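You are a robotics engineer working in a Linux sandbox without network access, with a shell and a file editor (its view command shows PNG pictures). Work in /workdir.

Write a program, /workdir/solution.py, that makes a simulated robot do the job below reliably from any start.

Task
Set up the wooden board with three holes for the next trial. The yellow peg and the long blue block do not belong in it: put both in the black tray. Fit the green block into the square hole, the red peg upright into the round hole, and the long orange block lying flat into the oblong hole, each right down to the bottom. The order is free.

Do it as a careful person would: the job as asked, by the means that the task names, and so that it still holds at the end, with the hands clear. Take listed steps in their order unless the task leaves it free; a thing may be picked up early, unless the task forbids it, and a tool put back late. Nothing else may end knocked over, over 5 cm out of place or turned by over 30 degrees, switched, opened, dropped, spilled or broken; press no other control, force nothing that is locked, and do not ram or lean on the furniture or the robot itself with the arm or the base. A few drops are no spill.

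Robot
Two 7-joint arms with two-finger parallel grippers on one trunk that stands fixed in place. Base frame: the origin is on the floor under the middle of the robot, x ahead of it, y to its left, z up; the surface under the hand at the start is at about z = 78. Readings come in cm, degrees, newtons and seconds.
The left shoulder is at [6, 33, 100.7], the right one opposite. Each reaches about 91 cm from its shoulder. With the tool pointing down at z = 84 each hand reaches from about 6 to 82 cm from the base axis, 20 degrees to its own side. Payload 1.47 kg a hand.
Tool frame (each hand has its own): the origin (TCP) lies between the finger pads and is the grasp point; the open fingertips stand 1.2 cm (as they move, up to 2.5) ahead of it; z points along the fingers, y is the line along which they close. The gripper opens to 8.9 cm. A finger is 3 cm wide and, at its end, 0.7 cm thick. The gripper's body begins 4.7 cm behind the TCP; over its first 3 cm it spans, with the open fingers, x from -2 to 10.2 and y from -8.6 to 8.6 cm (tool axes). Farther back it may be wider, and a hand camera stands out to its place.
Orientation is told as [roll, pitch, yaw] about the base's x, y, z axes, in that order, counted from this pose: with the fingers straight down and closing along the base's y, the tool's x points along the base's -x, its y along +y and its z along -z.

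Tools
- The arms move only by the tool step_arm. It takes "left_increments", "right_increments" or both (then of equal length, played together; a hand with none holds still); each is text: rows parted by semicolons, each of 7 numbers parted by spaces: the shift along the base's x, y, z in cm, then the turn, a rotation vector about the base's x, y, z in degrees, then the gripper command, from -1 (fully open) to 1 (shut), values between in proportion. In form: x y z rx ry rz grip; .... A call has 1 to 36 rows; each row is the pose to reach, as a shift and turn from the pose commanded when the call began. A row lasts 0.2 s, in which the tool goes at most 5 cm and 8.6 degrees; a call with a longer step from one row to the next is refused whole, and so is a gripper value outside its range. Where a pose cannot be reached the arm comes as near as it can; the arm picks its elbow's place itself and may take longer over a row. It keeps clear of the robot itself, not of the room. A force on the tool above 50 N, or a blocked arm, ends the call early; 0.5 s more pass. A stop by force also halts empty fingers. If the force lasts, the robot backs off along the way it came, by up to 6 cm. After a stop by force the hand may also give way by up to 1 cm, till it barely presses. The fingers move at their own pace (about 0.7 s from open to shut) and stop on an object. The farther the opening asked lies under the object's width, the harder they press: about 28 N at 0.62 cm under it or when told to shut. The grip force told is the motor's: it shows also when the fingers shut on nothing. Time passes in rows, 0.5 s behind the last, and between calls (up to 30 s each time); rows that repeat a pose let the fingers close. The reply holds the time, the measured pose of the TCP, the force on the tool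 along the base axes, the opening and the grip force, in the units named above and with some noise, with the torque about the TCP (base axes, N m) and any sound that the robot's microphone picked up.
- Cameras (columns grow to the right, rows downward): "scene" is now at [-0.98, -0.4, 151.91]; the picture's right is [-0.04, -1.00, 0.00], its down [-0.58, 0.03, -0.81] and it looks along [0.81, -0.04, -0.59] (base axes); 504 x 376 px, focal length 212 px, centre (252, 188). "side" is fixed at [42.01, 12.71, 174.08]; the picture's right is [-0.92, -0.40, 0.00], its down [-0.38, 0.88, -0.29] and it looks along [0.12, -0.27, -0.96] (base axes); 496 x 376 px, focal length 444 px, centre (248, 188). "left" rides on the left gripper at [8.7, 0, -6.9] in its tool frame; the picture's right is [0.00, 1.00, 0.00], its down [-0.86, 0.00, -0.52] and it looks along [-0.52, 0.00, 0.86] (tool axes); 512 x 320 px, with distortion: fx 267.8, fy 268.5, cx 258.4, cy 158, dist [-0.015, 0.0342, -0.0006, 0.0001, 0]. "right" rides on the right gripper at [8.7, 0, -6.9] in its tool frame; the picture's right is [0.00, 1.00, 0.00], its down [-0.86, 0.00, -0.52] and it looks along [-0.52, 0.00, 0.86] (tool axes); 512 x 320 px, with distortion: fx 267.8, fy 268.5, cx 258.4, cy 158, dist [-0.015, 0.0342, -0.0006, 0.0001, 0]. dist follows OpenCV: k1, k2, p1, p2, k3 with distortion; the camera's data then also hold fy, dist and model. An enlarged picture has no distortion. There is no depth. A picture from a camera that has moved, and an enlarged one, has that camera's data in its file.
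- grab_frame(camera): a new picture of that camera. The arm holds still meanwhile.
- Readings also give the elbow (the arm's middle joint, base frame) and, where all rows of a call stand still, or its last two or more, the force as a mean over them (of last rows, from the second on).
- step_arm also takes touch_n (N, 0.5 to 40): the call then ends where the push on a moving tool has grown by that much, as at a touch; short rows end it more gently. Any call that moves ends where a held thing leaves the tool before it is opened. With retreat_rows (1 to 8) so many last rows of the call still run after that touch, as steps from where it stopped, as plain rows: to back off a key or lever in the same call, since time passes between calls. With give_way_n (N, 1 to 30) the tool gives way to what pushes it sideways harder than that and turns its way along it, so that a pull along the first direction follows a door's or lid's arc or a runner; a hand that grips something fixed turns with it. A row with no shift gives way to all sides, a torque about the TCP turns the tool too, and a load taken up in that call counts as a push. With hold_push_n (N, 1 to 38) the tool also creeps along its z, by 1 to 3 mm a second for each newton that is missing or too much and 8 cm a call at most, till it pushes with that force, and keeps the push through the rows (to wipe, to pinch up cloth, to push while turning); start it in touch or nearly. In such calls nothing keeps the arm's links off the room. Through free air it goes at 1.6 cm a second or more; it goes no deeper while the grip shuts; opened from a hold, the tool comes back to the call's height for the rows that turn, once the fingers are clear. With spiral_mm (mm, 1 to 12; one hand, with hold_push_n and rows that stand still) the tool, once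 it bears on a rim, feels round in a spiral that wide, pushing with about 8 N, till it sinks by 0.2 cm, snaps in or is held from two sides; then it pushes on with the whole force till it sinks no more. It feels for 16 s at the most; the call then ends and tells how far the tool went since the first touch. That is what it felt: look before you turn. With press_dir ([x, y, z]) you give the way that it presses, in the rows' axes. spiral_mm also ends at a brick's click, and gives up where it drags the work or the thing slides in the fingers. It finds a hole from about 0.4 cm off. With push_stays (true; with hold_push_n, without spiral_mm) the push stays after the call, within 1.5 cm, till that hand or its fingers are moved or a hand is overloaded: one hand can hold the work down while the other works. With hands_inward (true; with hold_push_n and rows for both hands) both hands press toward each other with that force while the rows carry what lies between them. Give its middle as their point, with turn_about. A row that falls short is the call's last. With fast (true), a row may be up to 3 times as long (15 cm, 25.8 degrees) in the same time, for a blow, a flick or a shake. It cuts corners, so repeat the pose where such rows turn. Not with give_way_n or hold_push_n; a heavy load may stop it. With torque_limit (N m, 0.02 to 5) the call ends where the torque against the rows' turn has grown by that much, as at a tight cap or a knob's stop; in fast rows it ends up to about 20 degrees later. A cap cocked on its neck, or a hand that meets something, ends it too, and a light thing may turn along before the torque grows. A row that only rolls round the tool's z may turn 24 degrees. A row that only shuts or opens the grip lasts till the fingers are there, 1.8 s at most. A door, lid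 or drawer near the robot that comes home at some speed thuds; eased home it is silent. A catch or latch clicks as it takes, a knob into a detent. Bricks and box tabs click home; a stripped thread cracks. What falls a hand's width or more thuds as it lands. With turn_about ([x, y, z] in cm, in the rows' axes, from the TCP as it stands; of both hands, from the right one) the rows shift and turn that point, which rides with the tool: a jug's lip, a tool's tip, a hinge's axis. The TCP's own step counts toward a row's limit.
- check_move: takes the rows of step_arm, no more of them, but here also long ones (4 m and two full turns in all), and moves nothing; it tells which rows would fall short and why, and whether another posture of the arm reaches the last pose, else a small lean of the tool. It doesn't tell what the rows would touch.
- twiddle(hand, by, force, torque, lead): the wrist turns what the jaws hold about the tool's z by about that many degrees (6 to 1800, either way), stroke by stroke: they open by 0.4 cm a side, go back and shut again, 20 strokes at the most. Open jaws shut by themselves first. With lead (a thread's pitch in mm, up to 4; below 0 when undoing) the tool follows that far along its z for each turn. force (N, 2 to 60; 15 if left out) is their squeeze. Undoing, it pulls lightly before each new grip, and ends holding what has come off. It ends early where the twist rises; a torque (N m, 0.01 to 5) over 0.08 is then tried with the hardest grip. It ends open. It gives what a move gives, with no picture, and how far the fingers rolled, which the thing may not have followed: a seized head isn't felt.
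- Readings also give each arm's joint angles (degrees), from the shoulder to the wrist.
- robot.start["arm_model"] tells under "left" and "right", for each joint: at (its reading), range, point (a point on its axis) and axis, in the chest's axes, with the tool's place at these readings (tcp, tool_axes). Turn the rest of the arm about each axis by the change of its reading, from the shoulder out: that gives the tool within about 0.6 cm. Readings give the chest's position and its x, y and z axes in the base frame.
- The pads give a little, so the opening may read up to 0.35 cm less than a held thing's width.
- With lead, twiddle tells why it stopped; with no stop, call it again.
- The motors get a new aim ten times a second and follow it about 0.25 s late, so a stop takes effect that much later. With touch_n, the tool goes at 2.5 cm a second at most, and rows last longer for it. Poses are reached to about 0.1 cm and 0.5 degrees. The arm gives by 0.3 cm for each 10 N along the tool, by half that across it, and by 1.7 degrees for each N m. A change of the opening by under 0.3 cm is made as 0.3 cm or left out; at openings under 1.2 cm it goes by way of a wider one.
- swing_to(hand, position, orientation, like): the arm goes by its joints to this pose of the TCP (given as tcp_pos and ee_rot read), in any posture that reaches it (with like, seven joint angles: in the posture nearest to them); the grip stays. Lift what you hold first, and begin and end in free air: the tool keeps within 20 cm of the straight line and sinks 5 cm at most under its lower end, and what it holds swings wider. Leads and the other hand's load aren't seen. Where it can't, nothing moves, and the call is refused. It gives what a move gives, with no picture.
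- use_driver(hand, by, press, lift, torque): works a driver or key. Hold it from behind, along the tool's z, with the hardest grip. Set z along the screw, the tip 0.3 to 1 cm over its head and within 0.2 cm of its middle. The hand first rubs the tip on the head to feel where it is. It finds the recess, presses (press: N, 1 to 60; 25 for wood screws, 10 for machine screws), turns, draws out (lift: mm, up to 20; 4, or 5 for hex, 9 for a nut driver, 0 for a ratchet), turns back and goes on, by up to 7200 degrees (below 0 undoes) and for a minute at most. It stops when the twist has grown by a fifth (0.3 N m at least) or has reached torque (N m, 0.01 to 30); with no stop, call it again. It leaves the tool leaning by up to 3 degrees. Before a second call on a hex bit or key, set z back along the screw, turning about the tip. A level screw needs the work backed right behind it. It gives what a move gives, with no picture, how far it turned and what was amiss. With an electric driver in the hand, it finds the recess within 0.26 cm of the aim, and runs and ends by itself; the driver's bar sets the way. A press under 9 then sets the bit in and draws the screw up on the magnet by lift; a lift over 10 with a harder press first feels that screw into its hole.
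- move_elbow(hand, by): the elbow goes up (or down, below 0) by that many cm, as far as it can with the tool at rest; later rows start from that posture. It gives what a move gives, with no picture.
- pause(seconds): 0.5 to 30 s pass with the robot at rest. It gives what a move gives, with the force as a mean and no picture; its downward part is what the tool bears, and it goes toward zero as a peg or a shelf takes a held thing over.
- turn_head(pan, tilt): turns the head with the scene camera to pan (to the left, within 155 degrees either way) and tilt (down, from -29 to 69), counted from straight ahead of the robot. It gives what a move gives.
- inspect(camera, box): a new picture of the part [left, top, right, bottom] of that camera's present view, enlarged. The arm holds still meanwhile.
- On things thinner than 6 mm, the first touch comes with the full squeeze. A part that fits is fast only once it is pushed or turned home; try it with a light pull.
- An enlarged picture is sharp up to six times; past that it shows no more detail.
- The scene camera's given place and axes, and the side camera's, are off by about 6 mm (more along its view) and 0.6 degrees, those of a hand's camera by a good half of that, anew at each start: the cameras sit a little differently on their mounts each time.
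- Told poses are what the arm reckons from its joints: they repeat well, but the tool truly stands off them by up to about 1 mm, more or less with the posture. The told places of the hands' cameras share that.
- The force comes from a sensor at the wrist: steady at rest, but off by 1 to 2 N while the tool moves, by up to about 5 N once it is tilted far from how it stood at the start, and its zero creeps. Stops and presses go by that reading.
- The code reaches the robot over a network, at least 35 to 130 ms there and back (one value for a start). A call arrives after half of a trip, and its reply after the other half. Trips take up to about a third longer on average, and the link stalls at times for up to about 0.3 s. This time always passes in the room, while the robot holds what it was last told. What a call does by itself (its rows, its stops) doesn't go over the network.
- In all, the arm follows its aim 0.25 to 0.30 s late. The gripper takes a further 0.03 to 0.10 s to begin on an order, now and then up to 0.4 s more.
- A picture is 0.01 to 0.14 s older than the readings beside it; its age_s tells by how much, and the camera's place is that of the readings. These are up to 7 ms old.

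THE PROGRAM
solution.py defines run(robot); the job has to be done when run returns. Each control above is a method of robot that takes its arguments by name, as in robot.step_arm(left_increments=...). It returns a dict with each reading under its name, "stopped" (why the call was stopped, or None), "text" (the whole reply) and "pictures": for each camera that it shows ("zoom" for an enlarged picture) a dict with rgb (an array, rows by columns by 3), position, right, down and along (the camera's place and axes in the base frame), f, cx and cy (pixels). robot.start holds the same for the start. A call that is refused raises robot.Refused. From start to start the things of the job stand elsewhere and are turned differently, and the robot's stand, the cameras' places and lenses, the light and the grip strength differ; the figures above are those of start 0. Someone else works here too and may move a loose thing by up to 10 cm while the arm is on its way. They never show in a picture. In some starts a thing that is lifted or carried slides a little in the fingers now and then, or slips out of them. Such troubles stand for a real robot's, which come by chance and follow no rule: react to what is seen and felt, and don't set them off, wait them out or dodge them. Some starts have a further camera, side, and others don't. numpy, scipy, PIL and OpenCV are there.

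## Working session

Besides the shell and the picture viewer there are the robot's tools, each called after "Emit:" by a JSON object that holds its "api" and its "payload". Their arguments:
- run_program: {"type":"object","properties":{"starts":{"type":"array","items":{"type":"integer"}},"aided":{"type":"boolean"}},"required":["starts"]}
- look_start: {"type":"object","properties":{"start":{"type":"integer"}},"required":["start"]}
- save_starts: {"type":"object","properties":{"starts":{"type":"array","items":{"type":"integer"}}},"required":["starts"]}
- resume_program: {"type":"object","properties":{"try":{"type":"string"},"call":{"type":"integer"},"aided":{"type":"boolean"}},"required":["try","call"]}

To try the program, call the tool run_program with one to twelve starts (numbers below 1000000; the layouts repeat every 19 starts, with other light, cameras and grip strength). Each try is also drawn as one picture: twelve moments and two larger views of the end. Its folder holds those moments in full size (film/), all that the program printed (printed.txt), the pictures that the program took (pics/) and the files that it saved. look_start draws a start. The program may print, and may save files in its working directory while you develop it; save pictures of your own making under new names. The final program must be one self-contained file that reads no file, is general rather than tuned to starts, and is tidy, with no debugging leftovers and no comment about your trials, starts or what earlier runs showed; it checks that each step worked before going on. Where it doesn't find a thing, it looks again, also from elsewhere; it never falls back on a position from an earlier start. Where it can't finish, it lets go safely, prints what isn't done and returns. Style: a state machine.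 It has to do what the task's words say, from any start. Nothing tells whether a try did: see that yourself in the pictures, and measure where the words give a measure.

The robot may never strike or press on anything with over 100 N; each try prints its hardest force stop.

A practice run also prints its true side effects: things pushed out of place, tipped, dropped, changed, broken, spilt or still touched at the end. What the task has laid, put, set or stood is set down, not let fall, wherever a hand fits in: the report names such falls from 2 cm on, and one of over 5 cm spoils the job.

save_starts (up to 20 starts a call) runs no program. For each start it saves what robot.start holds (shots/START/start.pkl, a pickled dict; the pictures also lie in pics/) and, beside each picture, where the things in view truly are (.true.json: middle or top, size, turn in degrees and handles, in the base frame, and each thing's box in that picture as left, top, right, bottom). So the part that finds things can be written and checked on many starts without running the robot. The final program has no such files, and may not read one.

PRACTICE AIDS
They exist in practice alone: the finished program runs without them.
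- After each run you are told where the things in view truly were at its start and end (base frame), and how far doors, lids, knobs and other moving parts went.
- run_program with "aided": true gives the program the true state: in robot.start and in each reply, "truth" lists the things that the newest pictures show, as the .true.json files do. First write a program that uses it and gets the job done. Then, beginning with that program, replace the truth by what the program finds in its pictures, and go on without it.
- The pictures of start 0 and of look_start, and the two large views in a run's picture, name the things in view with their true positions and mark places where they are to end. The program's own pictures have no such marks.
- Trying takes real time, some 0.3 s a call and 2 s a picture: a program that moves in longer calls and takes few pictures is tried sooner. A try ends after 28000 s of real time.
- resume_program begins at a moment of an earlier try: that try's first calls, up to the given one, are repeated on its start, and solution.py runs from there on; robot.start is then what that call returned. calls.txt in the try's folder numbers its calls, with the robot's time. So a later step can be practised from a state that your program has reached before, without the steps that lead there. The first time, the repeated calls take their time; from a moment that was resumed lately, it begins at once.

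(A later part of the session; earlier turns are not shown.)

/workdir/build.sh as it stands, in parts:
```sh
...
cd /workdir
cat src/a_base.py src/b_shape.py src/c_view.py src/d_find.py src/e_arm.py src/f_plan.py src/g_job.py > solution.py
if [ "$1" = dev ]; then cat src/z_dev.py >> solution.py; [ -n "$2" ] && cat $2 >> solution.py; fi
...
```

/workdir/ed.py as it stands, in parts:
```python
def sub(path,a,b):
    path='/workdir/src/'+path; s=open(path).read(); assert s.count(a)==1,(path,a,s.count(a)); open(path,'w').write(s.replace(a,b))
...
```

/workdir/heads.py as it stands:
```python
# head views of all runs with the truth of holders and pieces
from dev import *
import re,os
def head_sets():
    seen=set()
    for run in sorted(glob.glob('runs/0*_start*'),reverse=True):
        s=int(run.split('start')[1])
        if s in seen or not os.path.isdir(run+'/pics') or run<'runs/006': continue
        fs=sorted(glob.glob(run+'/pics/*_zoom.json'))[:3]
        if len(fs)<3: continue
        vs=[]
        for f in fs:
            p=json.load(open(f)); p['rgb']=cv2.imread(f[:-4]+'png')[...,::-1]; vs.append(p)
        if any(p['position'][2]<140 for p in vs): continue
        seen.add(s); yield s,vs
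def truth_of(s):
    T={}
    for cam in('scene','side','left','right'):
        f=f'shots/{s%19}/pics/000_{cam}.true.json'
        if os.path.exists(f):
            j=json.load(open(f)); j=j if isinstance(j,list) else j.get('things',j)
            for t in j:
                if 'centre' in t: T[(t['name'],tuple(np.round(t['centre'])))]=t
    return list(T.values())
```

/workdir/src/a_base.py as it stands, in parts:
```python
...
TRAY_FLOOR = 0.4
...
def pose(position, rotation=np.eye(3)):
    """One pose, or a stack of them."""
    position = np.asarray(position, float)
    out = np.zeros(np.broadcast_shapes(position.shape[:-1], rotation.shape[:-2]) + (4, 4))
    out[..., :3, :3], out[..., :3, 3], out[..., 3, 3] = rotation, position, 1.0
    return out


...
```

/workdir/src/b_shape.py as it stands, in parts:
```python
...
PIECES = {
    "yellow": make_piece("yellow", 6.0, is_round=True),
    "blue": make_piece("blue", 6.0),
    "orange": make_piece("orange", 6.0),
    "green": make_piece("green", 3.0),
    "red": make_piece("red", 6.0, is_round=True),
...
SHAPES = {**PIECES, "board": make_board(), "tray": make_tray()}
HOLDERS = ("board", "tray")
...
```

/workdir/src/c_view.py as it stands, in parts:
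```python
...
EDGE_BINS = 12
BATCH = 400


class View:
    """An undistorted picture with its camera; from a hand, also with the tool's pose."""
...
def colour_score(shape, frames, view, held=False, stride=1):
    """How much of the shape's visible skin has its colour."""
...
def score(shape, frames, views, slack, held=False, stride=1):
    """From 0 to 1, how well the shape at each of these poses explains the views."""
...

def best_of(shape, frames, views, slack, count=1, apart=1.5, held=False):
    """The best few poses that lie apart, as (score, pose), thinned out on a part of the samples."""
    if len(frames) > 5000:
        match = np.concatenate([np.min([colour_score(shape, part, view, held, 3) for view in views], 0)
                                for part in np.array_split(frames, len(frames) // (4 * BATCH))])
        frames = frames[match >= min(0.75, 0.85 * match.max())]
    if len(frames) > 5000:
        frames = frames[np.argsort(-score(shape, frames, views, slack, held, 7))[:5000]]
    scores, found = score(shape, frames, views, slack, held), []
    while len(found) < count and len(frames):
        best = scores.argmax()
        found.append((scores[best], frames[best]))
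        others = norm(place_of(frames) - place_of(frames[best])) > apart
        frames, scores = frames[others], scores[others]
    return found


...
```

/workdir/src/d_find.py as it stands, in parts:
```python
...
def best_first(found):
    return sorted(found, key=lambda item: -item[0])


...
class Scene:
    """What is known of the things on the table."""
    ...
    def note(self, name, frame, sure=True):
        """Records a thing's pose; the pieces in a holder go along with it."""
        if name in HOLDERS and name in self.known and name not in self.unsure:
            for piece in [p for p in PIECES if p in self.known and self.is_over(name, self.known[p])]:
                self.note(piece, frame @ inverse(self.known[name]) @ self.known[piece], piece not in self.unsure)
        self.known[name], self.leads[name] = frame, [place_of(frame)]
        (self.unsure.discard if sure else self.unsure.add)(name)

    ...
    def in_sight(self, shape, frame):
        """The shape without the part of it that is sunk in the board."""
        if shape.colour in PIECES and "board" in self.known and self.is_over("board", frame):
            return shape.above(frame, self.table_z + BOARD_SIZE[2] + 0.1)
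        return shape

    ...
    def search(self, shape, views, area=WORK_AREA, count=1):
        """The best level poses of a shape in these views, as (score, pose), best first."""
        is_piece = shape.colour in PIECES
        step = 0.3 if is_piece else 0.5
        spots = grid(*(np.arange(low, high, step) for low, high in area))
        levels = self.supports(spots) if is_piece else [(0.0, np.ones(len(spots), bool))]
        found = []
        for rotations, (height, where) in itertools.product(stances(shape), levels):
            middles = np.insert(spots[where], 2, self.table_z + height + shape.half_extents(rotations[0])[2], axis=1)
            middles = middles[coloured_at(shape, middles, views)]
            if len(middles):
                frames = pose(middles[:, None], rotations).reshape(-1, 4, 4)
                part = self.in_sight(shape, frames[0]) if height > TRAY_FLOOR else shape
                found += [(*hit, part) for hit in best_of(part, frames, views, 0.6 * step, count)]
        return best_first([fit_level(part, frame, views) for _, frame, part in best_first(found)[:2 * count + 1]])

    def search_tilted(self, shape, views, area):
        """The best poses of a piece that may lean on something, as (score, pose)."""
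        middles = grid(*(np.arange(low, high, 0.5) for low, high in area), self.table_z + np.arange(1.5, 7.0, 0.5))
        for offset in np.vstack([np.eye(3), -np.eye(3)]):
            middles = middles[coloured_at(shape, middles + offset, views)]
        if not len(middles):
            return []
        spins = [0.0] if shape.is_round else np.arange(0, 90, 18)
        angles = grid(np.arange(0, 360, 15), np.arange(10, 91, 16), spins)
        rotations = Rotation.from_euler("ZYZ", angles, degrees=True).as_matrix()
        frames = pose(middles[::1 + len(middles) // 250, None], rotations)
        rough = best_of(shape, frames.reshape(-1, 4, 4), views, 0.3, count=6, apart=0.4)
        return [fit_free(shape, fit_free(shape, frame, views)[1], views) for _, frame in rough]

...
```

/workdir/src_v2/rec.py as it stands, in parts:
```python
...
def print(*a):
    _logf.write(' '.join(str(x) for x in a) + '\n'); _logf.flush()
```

```bash
cd /workdir && cat src/f_plan.py
```

```text
# ------------------------------------------------------------------ planning

PITCHES = (-42.0, -15.0, 0.0, 8.0, 16.0, 24.0, 32.0, 40.0, 48.0)
REACHES = (1.1, 0.7, 0.3, -0.1, -0.4)
CARRY_HEIGHT = 4.6
FACES_DOWN = turn([[0, 0, 0], [180, 0, 0], [90, 0, 0], [-90, 0, 0], [0, 90, 0], [0, -90, 0]])

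# `tool` is the pose to close at, `grip` the piece's pose in that tool, `target` where it can be taken.
Grasp = collections.namedtuple("Grasp", "cost tool grip target")


def filled(box, spacing=1.5):
    return grid(*(np.linspace(low, high, 1 + int(np.ceil(abs(high - low) / spacing))) for low, high in box))


@functools.lru_cache
def gripper_points(width, spare=0.0):
    """Points all over fingers, body and camera, in the tool frame, for a grip this wide with room to spare."""
    boxes = finger_boxes(width + spare)
    fingers = [filled(box) for box in boxes[:2] + boxes[3:5]] + [filled(box, 3.0) for box in boxes[2::3]]
    body = (((-2.0, 10.2), (-2.5, 2.5), (-7.7, -4.7)), ((-3.8, 3.8), (-6.5, 6.5), (-10.7, -7.7)))
    return np.vstack([np.vstack(fingers) + (fingertip(width) - fingertip(width + spare)) * UP]
                     + [filled(box, 3.0) for box in body])


def span(name, grip):
    """The width of a piece between the pads."""
    return SHAPES[name].size[2] if abs(grip[1, 2]) > 0.9 else PIECE_WIDTH


def piece_points(shape):
    return np.vstack([shape.corners(), shape.skin[:, :3]])


def tightness(room, wanted):
    """A cost for less room than is wanted, and infinite for none."""
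    return np.where(room < 0.03, np.inf, 3.0 * ramp(-room, -wanted, 0.0) ** 2)


def pitch_of(tools):
    """By how much the tool is swung about its closing line, camera upward."""
    return np.degrees(np.arctan2(tools[..., 2, 0], -tools[..., 2, 2]))


def free_spots(scene, name, near):
    """A few bare places in reach of both hands, to set a piece down for a new grip."""
    spots = grid(np.arange(36.0, 61.0, 4.0), steps(24.0, 4.0), [scene.table_z])
    disc = np.vstack([np.insert(circle(size), 2, 1.5, axis=1) for size in (3.0, 8.0, 13.0)])
    cost = (10.0 * clutter(spots[:, None] + disc, scene.overview).mean(1) + norm(spots - near) / 25.0
            + tightness(scene.room(spots[:, None] + disc, [name], doubt=1.5), 1.4))
    return spots[np.argsort(cost)[:6]]


def resting_poses(scene, name, target, near):
    """The poses that a piece may be given on the board, in the tray or on the table, with their costs."""
    shape = SHAPES[name]
    rotations = (yawed(np.arange(0.0, 360.0, 15.0))[:, None] @ FACES_DOWN).reshape(-1, 3, 3)
    if target != "table":
        rotations = axes_of(scene.known[target]) @ rotations
    if target == "board":
        frames = pose(place_of(scene.seat(name)), rotations[scene.is_set_like_seat(name, rotations, 0.1)])
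        return frames, np.zeros(len(frames))
    heights = shape.half_extents(rotations)[:, 2]
    if target == "tray":
        spots = carried(scene.known["tray"], grid([-3.6, 3.6], steps(1.0, 1.0), [TRAY_FLOOR - TRAY_SIZE[2] / 2]))
        costs = np.zeros(len(rotations))
    else:
        spots = free_spots(scene, name, near)
        wanted = shape.half_extents(axes_of(scene.seat(name)))[2] if name in HOLES else heights
        costs = 6.0 * (abs(heights - wanted) > 0.5)
    return pose(spots[:, None] + np.outer(heights, UP), rotations).reshape(-1, 4, 4), np.tile(costs, len(spots))


def best_placing(arm, scene, name, grip, target, resting, start, give=1.1):
    """The cost and the tool's pose to set a held piece down.

    The fingers may meet the board when the piece is still `give` short of the bottom of its hole."""
    frames, costs = resting
    tools = frames @ inverse(grip)
    pitch, (lowest, highest) = pitch_of(tools), ((-25.0, 48.0) if target == "board" else (-52.0, 56.0))
    use = (abs(tools[:, 2, 1]) < 0.3) & (pitch > lowest) & (pitch < highest)
    frames, tools, costs = frames[use], tools[use], costs[use] + abs(pitch[use]) / 60.0
    if not use.any():
        return np.inf, None
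    costs += (np.maximum(arm.strain(tools), arm.strain(shifted(tools, CARRY_HEIGHT * UP)))
              + norm(place_of(tools) - place_of(start)) / 30.0
              + abs(wrap(attitude(tools)[0] - attitude(start)[0])) / 150.0)
    points = carried(shifted(tools, (give if target == "board" else 0.4) * UP), gripper_points(span(name, grip), SPARE))
    costs += tightness(scene.room(points, [name]), 0.6)
    if target == "table":
        costs += low_clutter(scene, points, scene.overview)
    piece = carried(shifted(frames, 1.5 * UP), piece_points(SHAPES[name]))
    costs += tightness(scene.room(piece, [name] + ["board"] * (target == "board")), 2.5 if target == "tray" else 1.0)
    return costs.min(), tools[costs.argmin()]


def low_clutter(scene, points, views, own=None):
    """A cost for gripper points that come down among things of which only pictures tell."""
    weights = np.interp(points[..., 2] - scene.table_z, [3.2, 4.0, 7.0, 8.0], [1.0, 0.1, 0.1, 0.0])
    return np.minimum((clutter(points, views, own) * weights).sum(-1) / 5.0, 5.0)


def ways_to_hold(shape, piece):
    """Yields the piece's equivalent poses, their closing lines, and where along its length to pinch."""
    is_long, upright = shape.size[2] > PIECE_WIDTH, abs(piece[2, 2]) > 0.7
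    if not shape.is_round:
        spins = yawed(np.arange(0.0, 360.0, 90.0))
    elif abs(piece[2, 2]) > 0.95:
        spins = yawed(np.arange(0.0, 360.0, 15.0))
    else:
        spins = yawed(bearing(piece[2, :3]) + np.array([0.0, 180.0]))
    frames = piece @ pose(np.zeros(3), spins)
    frames = frames[abs(frames[:, 2, 1]) < 0.75]
    for offset in [0.0] if not is_long else [1.4 * np.sign(piece[2, 2])] if upright else [-1.4, 0.0, 1.4]:
        yield frames, frames[:, :3, 1], offset
    if abs(piece[2, 2]) < 0.75:
        frames = frames[0] @ pose(np.zeros(3), FACES_DOWN[:2])
        yield frames, frames[:, :3, 2], 0.0


def grasp_options(arm, scene, name, views):
    """Yields, for each kind of grip, its costs, tool poses and grips along all closing lines."""
    shape, piece = SHAPES[name], scene.known[name]
    own, lying = carried(piece, shape.corners()), abs(piece[2, 2]) <= 0.7
    for (frames, closing, offset), pitch, reach in itertools.product(ways_to_hold(shape, piece), PITCHES, REACHES):
        level = unit(np.cross(UP, closing))
        rotations = turn(closing * pitch) @ np.stack([level, closing, np.cross(level, closing)], -1)
        width = span(name, rotations[0].T @ axes_of(frames[0]))
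        pinch = place_of(piece) + offset * piece[:3, 2]
        tools = pose(pinch + (reach - fingertip(width)) * rotations[..., 2], rotations)
        overlap = reach * np.cos(np.radians(pitch)) + 1.5 * abs(np.sin(np.radians(pitch)))
        if shape.is_round and lying and overlap < 0.6:
            continue
        points = carried(tools, gripper_points(width, SPARE))
        costs = (np.maximum(arm.strain(tools), arm.strain(shifted(tools, 8.0 * UP)))
                 + tightness(scene.room(points, [name]), 0.6)
                 + low_clutter(scene, points + (0.3 - reach) * rotations[:, None, :, 2], views, own)
                 + abs(pitch) / 30.0 + 0.6 * (REACHES[0] - reach) + 4.0 * max(0.3 - overlap, 0.0)
                 + 0.7 * abs(offset) * lying + 3.0 * abs(closing[:, 2]) + (width - PIECE_WIDTH))
        yield costs, tools, np.array([inverse(tool) @ frame for tool, frame in zip(tools, frames)])


def plan_grasp(arm, scene, name, views, failed):
    """The best grasp from which the piece can go to its place, or else to a spot for a new grip; or None."""
    options = []
    for costs, tools, grips in grasp_options(arm, scene, name, views):
        for tool in failed:
            costs += 4.0 * (norm(place_of(tools) - place_of(tool)) < 3.0) * (abs(tools[:, :3, 1] @ tool[:3, 1]) > 0.9)
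        options += [(costs[k], tools[k], grips[k]) for k in np.argsort(costs)[:3] if np.isfinite(costs[k])]
    best = Grasp(np.inf, None, None, None)
    for target, detour in ((HOLDER[name], 0.0), ("table", 8.0)):
        resting = resting_poses(scene, name, target, place_of(scene.known[name]))
        for cost, tool, grip in sorted(options, key=lambda option: option[0]):
            if cost + detour > best.cost:
                break
            cost += detour + best_placing(arm, scene, name, grip, target, resting, tool)[0]
            if cost < best.cost:
                best = Grasp(cost, tool, grip, target)
    return best if np.isfinite(best.cost) else None


def carrying_path(arm, scene, name, grip, goal):
    """A low way, over whatever stands on it, from the tool's pose to above a goal."""
    points = np.vstack([gripper_points(arm.width), carried(grip, piece_points(SHAPES[name]))])
    path = np.array([arm.tool, *arm.path(goal, 2.5)])
    path[:, 2, 3] += scene.table_z + CARRY_HEIGHT - carried(path, points)[..., 2].min(1)
    for _ in range(12):
        path[:, 2, 3] += 0.5 * (scene.room(carried(path, points), [name], doubt=1.0) < 0.8)
    apart = np.maximum(abs(np.subtract.outer(*[np.arange(len(path))] * 2)) - 1, 0)
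    path[:, 2, 3] = (path[:, 2, 3] - 1.5 * apart).max(1)
    return np.vstack([arm.path(path[0], 2.0), path[1:]])
```

```bash
cd /workdir && cat src/g_job.py; free -m; nproc
```

```text
# ------------------------------------------------------------------- the job

MOST_STEPS = 400
MOST_SURVEYS = 4
MOST_GRASPS = 10
MOST_RETAKES = 4
MOST_FAULTS = 10
HEAD_AIMS = (((-27, 51), (0, 51), (27, 51)), ((-42, 47), (-14, 44), (14, 44), (42, 47), (-16, 62), (16, 62)))
# Twist, pitch and distance of the views from which a hand camera is calibrated.
CALIBRATION_VIEWS = ((-90.0, 0.0, 17.0), (-30.0, 0.0, 11.0), (20.0, 25.0, 22.0), (90.0, 0.0, 17.0))
LABELS = {"yellow": "yellow peg into the tray", "blue": "blue block into the tray",
          "orange": "orange block into the oblong hole", "green": "green block into the square hole",
          "red": "red peg into the round hole"}


class Job:
    """The state machine. Each state is a method that returns the next state, or None at the end."""

    def __init__(self, robot):
        self.robot, self.scene = robot, Scene()
        self.arms = [Arm(robot, hand) for hand in SIDES]
        self.done, self.given_up, self.checked, self.doubted = set(), set(), set(), set()
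        self.surveys, self.grasps, self.retakes = (collections.Counter() for _ in range(3))
        self.failed_grasps, self.failed_hands = [], collections.defaultdict(list)
        # The arm at work, the thing it is after, and how that thing is held and where it goes.
        self.arm = self.name = self.views = self.grip = self.target = self.goal = None
        self.rounds = self.misses = self.faults = 0

    def run(self):
        state = self.choose
        for _ in range(MOST_STEPS):
            try:
                state = state()
            except Slip:
                state = self.lost
            except (Fault, self.robot.Refused, np.linalg.LinAlgError):
                self.faults += 1
                state = self.recover if self.faults <= MOST_FAULTS else None
            if state is None:
                break
        self.finish()

    # Finding out how things stand.

    def choose(self):
        """Picks what to look at or to move next, and the arm for it."""
        scene = self.scene
        self.given_up |= {name for name in PIECES if HOLDER[name] in self.given_up or self.grasps[name] >= MOST_GRASPS}
        waiting = [name for name in PIECES if name not in self.done | self.given_up]
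        due = [holder for holder in HOLDERS if holder not in self.checked | self.given_up
               and (holder in scene.unsure or holder not in scene.known or not waiting)]
        if "board" in self.given_up or not due + waiting:
            return None
        self.name = (due + waiting)[0]
        if not scene.leads[self.name]:
            return self.survey
        self.arm = min(self.arms, key=self.effort)
        for arm in self.arms:
            if arm is not self.arm:
                arm.park()
        if not self.arm.calibrated:
            self.name = "board"
            return self.calibrate if scene.leads["board"] else self.survey
        return self.check if self.name in HOLDERS else self.locate

    def doubt(self, holders):
        """Makes these holders due for a look at once, and the others before the end."""
        self.scene.unsure.update(holder for holder in holders if holder in HOLDERS)
        self.checked.clear()

    def effort(self, arm):
        """How far an arm would have to reach for the present thing, less a bonus for being at work."""
        spots = [self.scene.leads[self.name][0]]
        if self.name in HOLDERS:
            return arm.distance(spots[0]) - 20.0 * (arm is self.arm)
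        spots.append(place_of(self.scene.seat(self.name) if self.name in HOLES else self.scene.known["tray"]))
        reach = max(arm.distance(spot) + 8.0 * (spot is spots[0]) for spot in spots)
        return reach - 4.0 * (arm is self.arm) + 25.0 * self.failed_hands[self.name].count(arm)

    def survey(self):
        """Looks over the whole table with the head, for leads to all that is missing."""
        scene = self.scene
        self.surveys[self.name] += 1
        if self.surveys[self.name] > MOST_SURVEYS:
            self.given_up.add(self.name)
            return self.choose
        for arm in self.arms:
            arm.park()
        scene.overview = [self.head_view(*aim) for aim in HEAD_AIMS[self.surveys[self.name] > 1]]
        for name in [name for name in (*HOLDERS, *PIECES) if not scene.leads[name]]:
            found = best_first([hit for view in scene.overview for hit in scene.search(SHAPES[name], [view], count=2)])
            found = [frame for quality, frame in found if quality > max(0.08, 0.5 * found[0][0])]
            if found:
                scene.note(name, found[0], sure=False)
            for spot in map(place_of, found):
                if len(scene.leads[name]) < 4 and min(norm(spot - np.array(scene.leads[name]))) > 6.0:
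                    scene.leads[name].append(spot)
        if self.surveys[self.name] > 2:
            scene.leads[self.name] += list(grid([38.0, 58.0, 78.0], steps(50.0, 20.0), [scene.table_z + 1.5]))
        return self.choose

    def head_view(self, pan, tilt):
        self.robot.turn_head(pan=pan, tilt=tilt)
        wide = self.robot.start["pictures"]["scene"]
        box = zoom_box(wide, (wide["cx"], wide["cy"]), 560.0 / wide["f"])
        return View(self.robot.inspect(camera="scene", box=box)["pictures"]["zoom"])

    def follow_lead(self, views):
        """Looks for the present thing near its first lead; tells whether it was found in the middle of the views."""
        scene = self.scene
        spot = scene.leads[self.name].pop(0)
        wary = self.name in HOLDERS and self.surveys[self.name] < 2
        frame = scene.find(self.name, views, around(spot, 12.0), FAIR_SCORE if wary else LEAST_SCORE)
        if frame is None:
            scene.unsure.add(self.name)
            return False
        central = norm((place_of(frame) - spot)[:2]) < 5.0
        others = scene.leads[self.name]
        scene.note(self.name, frame, sure=central)
        if not central:
            scene.leads[self.name] += others
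        return central

    def calibrate(self):
        """Finds how the hand camera really sits, from views all round the board."""
        arm, scene = self.arm, self.scene
        others = scene.leads["board"][1:]
        if not self.follow_lead([arm.look_at(scene.leads["board"][0], CALIBRATION_VIEWS[0][0], distance=20.0)]):
            return self.choose
        board = scene.known["board"]
        views = [arm.look_at(place_of(board), *view, zoom=1.15) for view in CALIBRATION_VIEWS]
        boards = [track(SHAPES["board"], board, [view], 1.6, 3.0)[1] for view in views]
        mount, board, misfit = calibrate(views, boards, scene.table_z)
        if misfit > 0.06 or min(agreement(SHAPES["board"], board, [view]) for view in views) < 0.35:
            scene.leads["board"] = others
            self.doubt(["board"])
            return self.choose
        arm.mount, arm.calibrated = mount, True
        scene.table_z = board[2, 3] - BOARD_SIZE[2] / 2
        scene.note("board", board)
        return self.choose

    def check(self):
        """Looks closely at the board or the tray, and at which pieces are in place there."""
        scene, holder = self.scene, self.name
        views = self.arm.look_around(scene.leads[holder][0], zoom=1.15)
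        if not self.follow_lead(views):
            return self.choose
        self.checked.add(holder)
        for name in [name for name in PIECES if HOLDER[name] == holder]:
            middle, reach = (scene.seat(name), 2.0) if name in HOLES else (scene.known["tray"], 8.0)
            frame = scene.find(name, views, around(place_of(middle), reach))
            if frame is not None and scene.is_over(holder, frame):
                scene.note(name, frame)
            self.judge(name, frame)
        return self.choose

    def judge(self, name, frame):
        """Counts a piece as done if it is seen in its place, unless it fell there and is to be set down anew."""
        self.done.discard(name)
        if frame is not None and self.scene.is_in_place(name, frame) and self.retakes[name] <= 0:
            self.done.add(name)

    def locate(self):
        """Finds the present piece exactly."""
        scene = self.scene
        self.arm.set_opening(WIDE_OPEN)
        spot = scene.leads[self.name][0]
        self.views = self.arm.look_around(spot, zoom=1.3)
        moved = {holder for holder in scene.holders_near(spot, 11.0) if not scene.confirm(holder, self.views)}
        if moved - self.doubted:
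            self.doubted |= moved
            self.doubt(moved)
            return self.choose
        if not self.follow_lead(self.views):
            return self.choose
        self.judge(self.name, scene.known[self.name])
        return self.choose if self.name in self.done else self.grasp

    # Moving a piece.

    def grasp(self):
        """Plans a grip, makes sure from right above that the piece is still there, and takes it."""
        arm, scene, name = self.arm, self.scene, self.name
        self.grasps[name] += 1
        self.retakes[name] -= 1
        plan = plan_grasp(arm, scene, name, self.views, self.failed_grasps)
        if plan is None:
            self.failed_hands[name].append(arm)
            return self.choose
        above = shifted(plan.tool, 8.0 * UP)
        arm.travel(above)
        if not arm.is_at(above) or not arm.can_follow(arm.path(plan.tool)):
            return self.give_way(plan.tool)
        piece = plan.tool @ plan.grip
        quality, piece = track(scene.in_sight(SHAPES[name], piece), piece, [arm.view()], 1.2, 6.0)
        tool = shifted(plan.tool, place_of(piece) - place_of(plan.tool @ plan.grip))
        if quality < LEAST_SCORE or norm(place_of(tool) - place_of(plan.tool)) > 0.6:
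            return self.give_way()
        arm.width = span(name, plan.grip)
        arm.set_opening(arm.width + SPARE)
        arm.move(shifted(tool, 4.5 * UP))
        if arm.feel_toward(tool) and not arm.is_at(tool):
            return self.give_way(tool)
        arm.set_opening(0.0)
        if not arm.grips():
            return self.give_way(tool)
        arm.loaded, self.grip, self.target, self.misses = True, plan.grip, plan.target, 0
        return self.carry

    def give_way(self, failed=None):
        """Leaves a grasp that cannot be made as planned."""
        if failed is not None:
            self.failed_grasps.append(failed)
        self.withdraw()
        return self.choose

    def withdraw(self):
        """Takes the hand off whatever it is at, straight up."""
        arm = self.arm
        arm.set_opening(max(arm.asked_opening, arm.width + SPARE))
        arm.rise()
        arm.set_opening(WIDE_OPEN)

    def plan_placing(self):
        """Sets the goal of the tool; where the piece cannot go to its place as it is held, on a bare spot."""
        arm, scene = self.arm, self.scene
        for target in (self.target, "table"):
            resting = resting_poses(scene, self.name, target, place_of(arm.tool))
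            for give in (1.1, 1.3):
                cost, goal = best_placing(arm, scene, self.name, self.grip, target, resting, arm.tool, give)
                if np.isfinite(cost):
                    self.target, self.goal = target, goal
                    return
        raise Fault("no place for the piece")

    def hover(self):
        self.arm.follow(carrying_path(self.arm, self.scene, self.name, self.grip, self.goal))

    def carry(self):
        """Takes the piece, low, to above where it goes."""
        self.plan_placing()
        self.hover()
        self.rounds = 0
        return self.align

    def align(self):
        """Measures the piece in the fingers and the place beneath it, and corrects the aim."""
        arm, scene = self.arm, self.scene
        view = arm.view()
        quality, grip = find_held(SHAPES[self.name], view, self.grip)
        if quality > LEAST_SCORE:
            self.grip = grip
        if self.target in HOLDERS and not scene.confirm(self.target, [view]) and self.rounds == 0:
            return self.refind
        self.plan_placing()
        self.rounds += 1
        above = shifted(self.goal, (place_of(arm.tool) - place_of(self.goal))[2] * UP)
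        if arm.is_at(above, 0.5) or self.rounds > 3:
            arm.move(above)
            return self.lower
        self.hover()
        return self.align

    def refind(self):
        """Looks from higher up for a board or tray that is not seen where it was."""
        arm, scene, holder = self.arm, self.scene, self.target
        spot = place_of(scene.known[holder])
        arm.move(shifted(arm.tool, 5.0 * UP))
        for _ in range(3):
            frame = scene.find(holder, arm.look_around(spot), around(spot, 13.0))
            if frame is None:
                break
            scene.note(holder, frame)
            if norm(place_of(frame) - spot) < 4.0:
                self.plan_placing()
                self.hover()
                self.rounds = 1
                return self.align
            spot = place_of(frame)
        return self.set_aside

    def set_aside(self):
        """Takes the piece to a bare spot, so that all can be looked at anew."""
        self.doubt([self.target])
        self.target = "table"
        return self.carry

    def shortfall(self):
        """How far above its resting height the held piece is."""
        return (place_of(self.arm.tool) - place_of(self.goal))[2]

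    def lower(self):
        """Lowers the piece by touch, and tells from the depth whether it went in."""
        arm = self.arm
        allowed = 0.7
        if self.target == "board":
            overhang = self.scene.table_z + BOARD_SIZE[2] - carried(self.goal, gripper_points(arm.width))[:, 2].min()
            allowed = np.clip(overhang + 0.5, 0.5, HOLE_DEPTH - 0.45)
        touched = arm.feel_toward(shifted(self.goal, -0.7 * UP))
        if self.target == "board" and self.misses > 0 and allowed < self.shortfall() < HOLE_DEPTH + 0.5:
            arm.follow(np.array([arm.tool] * 2), hold_push_n=8.0, spiral_mm=5.0, press_dir=[0.0, 0.0, -1.0])
        if self.shortfall() < allowed or (touched and self.misses > 4):
            return self.release
        self.misses += 1
        return self.set_aside if self.misses > 2 else self.carry

    def release(self):
        """Lets go and draws back; the piece and its holder are then due for a look."""
        self.scene.note(self.name, self.goal @ self.grip)
        self.doubt([self.target])
        self.doubted.clear()
        self.retakes[self.name] = 0
        self.withdraw()
        return self.choose

    # Troubles, and the end.

    def lost(self):
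        """The piece has slipped out: it is looked for beneath the hand."""
        scene = self.scene
        below = np.append(place_of(self.arm.tool @ self.grip)[:2], scene.table_z + 1.5)
        scene.note(self.name, pose(below), sure=False)
        self.doubt(scene.holders_near(below, 16.0))
        self.retakes[self.name] = MOST_RETAKES if HOLDER[self.name] == "tray" else 0
        self.withdraw()
        return self.choose

    def recover(self):
        """After a move that failed: a held piece is set aside or else down, and the hand drawn back."""
        if self.arm is not None and self.arm.loaded and self.target != "table":
            return self.set_aside
        if self.arm is not None:
            self.set_down()
            self.withdraw()
        self.doubt(HOLDERS)
        return self.choose

    def finish(self):
        """Sets down what is still held, parks the arms and tells what is not done."""
        for self.arm in self.arms:
            for step in (self.set_down, self.withdraw, self.arm.park):
                try:
                    step()
                except (Fault, Slip, self.robot.Refused):
                    print(f"The {self.arm.hand} arm could not be cleared as planned.")
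        missing = [LABELS[name] for name in PIECES if name not in self.done]
        print("Not done: " + "; ".join(missing) + "." if missing else "All five pieces are in place.")

    def set_down(self):
        """Lowers a held piece onto whatever is beneath it."""
        arm = self.arm
        if arm.loaded:
            arm.feel_toward(shifted(arm.tool, (self.scene.table_z - place_of(arm.tool @ self.grip)[2]) * UP))
            self.scene.note(self.name, arm.tool @ self.grip, sure=False)


def run(robot):
    Job(robot).run()
               total        used        free      shared  buff/cache   available
Mem:            3984         353        3353          13         509        3631
Swap:              0           0           0
2
```

```bash
cd /workdir && cat t38.py; cat t40.py | head -60; ls runs | tail -20
```

```text
from dev import *
import resource
fs=sorted(glob.glob('runs/019_start250/pics/*_zoom.json'))[-2:]; vs=[]
for f in fs:
    p=json.load(open(f)); p['rgb']=cv2.imread(f[:-4]+'png')[...,::-1].copy(); vs.append(View(p))
sc=Scene(); sc.table_z=77.99; sc.note('board',pose([54.56,10,79.29],yawed(-179.6)))
for n in('board','orange','green','red'):
    t=time.process_time(); f=sc.find(n,vs,around(place_of(sc.seat(n)),2.0) if n!='board' else around([54.6,10],12))
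    print(n,place_of(f),time.process_time()-t,resource.getrusage(0).ru_maxrss/1024,'MB')
from heads import *
import resource
ALL=sorted(head_sets(),key=lambda x:x[0])[int(sys.argv[1])::2]
for s,ps in ALL:
    vs=[View(p) for p in ps]; sc=Scene(); out=''; T=truth_of(s); t0=time.process_time()
    for name in (*HOLDERS,*PIECES):
        t=[np.array(x['centre']) for x in T if x['name']==NM[name]]
        if name in('red','yellow'): t=[c for c in t if (c[2]>81.4)==(name=='yellow')]
        found=best_first([h for v in vs for h in sc.search(SHAPES[name],[v],count=2)])
        if found: sc.note(name,found[0][1],False)
        if not t: continue
        c=t[0]
        good=[q for q,f in found if norm(place_of(f)-c)<4]; bad=[(q,f) for q,f in found if norm(place_of(f)-c)>=6]
        if not good or good[0]<.45 or (bad and bad[0][0]>.8*good[0]): out+=f' | {name} {np.array(good[:2])} false '+(f'{bad[0][0]:.2f} {place_of(bad[0][1])[:2].round()}' if bad else '-')
    if out: print(s,out,flush=True)
print('cpu',time.process_time()-t0,resource.getrusage(0).ru_maxrss/1024)
019_start213
019_start224
019_start237
019_start245
019_start250
019_start269
019_start270
019_start279
019_start282
019_start300
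020_start220
020_start225
020_start233
020_start247
020_start271
020_start292
021_start233
021_start247
021_start271
021_start292
```

```bash
cd /workdir && cat > t43.py <<'E'
from heads import *
import resource, tracemalloc
ALL=sorted(head_sets(),key=lambda x:x[0])
print('rss0',resource.getrusage(0).ru_maxrss/1024)
s,ps=ALL[5]
tracemalloc.start()
vs=[View(p) for p in ps]; sc=Scene()
print('views',np.array(tracemalloc.get_traced_memory())/1e6)
for name in (*HOLDERS,*PIECES):
    tracemalloc.reset_peak()
    found=best_first([h for v in vs for h in sc.search(SHAPES[name],[v],count=2)])
    if found: sc.note(name,found[0][1],False)
    print(name,np.array(tracemalloc.get_traced_memory())/1e6,[ [k for k in v.cache if isinstance(k,int)] for v in vs])
print('rss',resource.getrusage(0).ru_maxrss/1024)
E
python t43.py; python -c "
import resource,solution;print(resource.getrusage(0).ru_maxrss/1024)"
```

```text
rss0 164.7890625
views [20.48 25.78]
board [ 62.62 165.21] [[2], [2, 1], [2, 1]]
tray [ 65.49 144.16] [[2], [2, 1], [2, 1]]
yellow [ 72.34 121.93] [[2, 1], [2, 1], [2, 1]]
blue [74.62 92.09] [[2, 1], [2, 1], [2, 1]]
orange [76.9  92.69] [[2, 1], [2, 1], [2, 1]]
green [79.18 91.09] [[2, 1], [2, 1], [2, 1]]
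red [ 81.46 119.34] [[2, 1], [2, 1], [2, 1]]
rss 370.6015625
78.77734375
```

```bash
cd /workdir && cp -r src src_v3 && python - <<'E'
from ed import sub
sub('c_view.py','''def best_of(shape, frames, views, slack, count=1, apart=1.5, held=False):
    """The best few poses that lie apart, as (score, pose), thinned out on a part of the samples."""
    if len(frames) > 5000:
        match = np.concatenate([np.min([colour_score(shape, part, view, held, 3) for view in views], 0)
                                for part in np.array_split(frames, len(frames) // (4 * BATCH))])
        frames = frames[match >= min(0.75, 0.85 * match.max())]
    if len(frames) > 5000:
        frames = frames[np.argsort(-score(shape, frames, views, slack, held, 7))[:5000]]
    scores, found = score(shape, frames, views, slack, held), []
''','''def shortlist(shape, middles, rotations, views, slack):
    """The poses at these places and with these turns; if they are many, those that fit a part of the samples."""
    def poses(numbers):
        return pose(middles[numbers // len(rotations)], rotations[numbers % len(rotations)])

    def batches(numbers):
        return map(poses, np.array_split(numbers, len(numbers) // BATCH // 4))

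    kept = np.arange(len(middles) * len(rotations))
    if len(kept) > SHORTLIST:
        match = np.concatenate([np.min([colour_score(shape, part, view, stride=3) for view in views], 0)
                                for part in batches(kept)])
        kept = kept[match >= min(0.75, 0.85 * match.max())]
    if len(kept) > SHORTLIST:
        match = np.concatenate([score(shape, part, views, slack, stride=7) for part in batches(kept)])
        kept = kept[np.argsort(-match)[:SHORTLIST]]
    return poses(kept)


def best_of(shape, frames, views, slack, count=1, apart=1.5, held=False):
    """The best few poses that lie apart, as (score, pose)."""
    scores, found = score(shape, frames, views, slack, held), []
''')
sub('c_view.py','BATCH = 400\n','BATCH = 400\nSHORTLIST = 5000\n')
sub('d_find.py','''                frames = pose(middles[:, None], rotations).reshape(-1, 4, 4)
                part = self.in_sight(shape, frames[0]) if height > TRAY_FLOOR else shape
''','''                part = self.in_sight(shape, pose(middles[0], rotations[0])) if height > TRAY_FLOOR else shape
                frames = shortlist(part, middles, rotations, views, 0.6 * step)
''')
sub('d_find.py','''        frames = pose(middles[::1 + len(middles) // 250, None], rotations)
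        rough = best_of(shape, frames.reshape(-1, 4, 4), views, 0.3, count=6, apart=0.4)
''','''        frames = shortlist(shape, middles[::1 + len(middles) // 250], rotations, views, 0.3)
        rough = best_of(shape, frames, views, 0.3, count=6, apart=0.4)
''')
E
./build.sh; python t43.py; cat t37.py
```

```text
1559 solution.py
rss0 164.91015625
views [20.48 25.78]
board [62.64 88.39] [[2], [2, 1], [2, 1]]
tray [65.5  82.65] [[2], [2, 1], [2, 1]]
yellow [ 72.36 100.5 ] [[2, 1], [2, 1], [2, 1]]
blue [74.63 87.7 ] [[2, 1], [2, 1], [2, 1]]
orange [76.91 88.83] [[2, 1], [2, 1], [2, 1]]
green [79.19 91.1 ] [[2, 1], [2, 1], [2, 1]]
red [ 81.47 108.19] [[2, 1], [2, 1], [2, 1]]
rss 285.0
# replay finds of recorded runs; prints scores and errors
from dev import *
import os
res=[]
for run in sorted(sum((glob.glob('runs/'+g) for g in sys.argv[1:]),[])):
    L=load(run); out=[]; i=0; n=0
    while i<len(L) and n<22:
        e=L[i]; st,name=e['tag'].split()
        if st in('locate','check') and i+1<len(L) and L[i+1]['tag']==e['tag'] and name in e['known']:
            vs=[rview(e),rview(L[i+1])]; sc=scene_of(e); n+=1
            names=[name]+([p for p in PIECES if HOLDER[p]==name and p in e['known'] and sc.is_over(name,e['known'][p])] if st=='check' else [])
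            for nm in names:
                spot=place_of(e['known'][nm]); t=true(L[i+1],nm,spot) if L[i+1]['reply'].get('truth') else None
                if t is None or norm(place_of(t)-spot)>6: continue
                f=sc.find(nm,vs,around(spot,5.0))
                if f is None: out.append(f'**{nm}@{i}=None'); continue
                q=score(sc.in_sight(SHAPES[nm],f),f[None],vs,.1 if nm in PIECES else .25)[0]; er=norm(place_of(f)-place_of(t))
                res.append((nm,q,er))
                if q<.55 or er>.35: out.append(f'{nm}@{i} {q:.2f} e{er:.2f}')
            i+=2
        else: i+=1
    print(run[5:],' | '.join(out),flush=True)
for nm in SHAPES:
    a=np.array([r[1:] for r in res if r[0]==nm])
    if len(a): print(nm,len(a),'q',np.percentile(a[:,0],[0,10,50]),'err',np.percentile(a[:,1],[50,90,100]))
```

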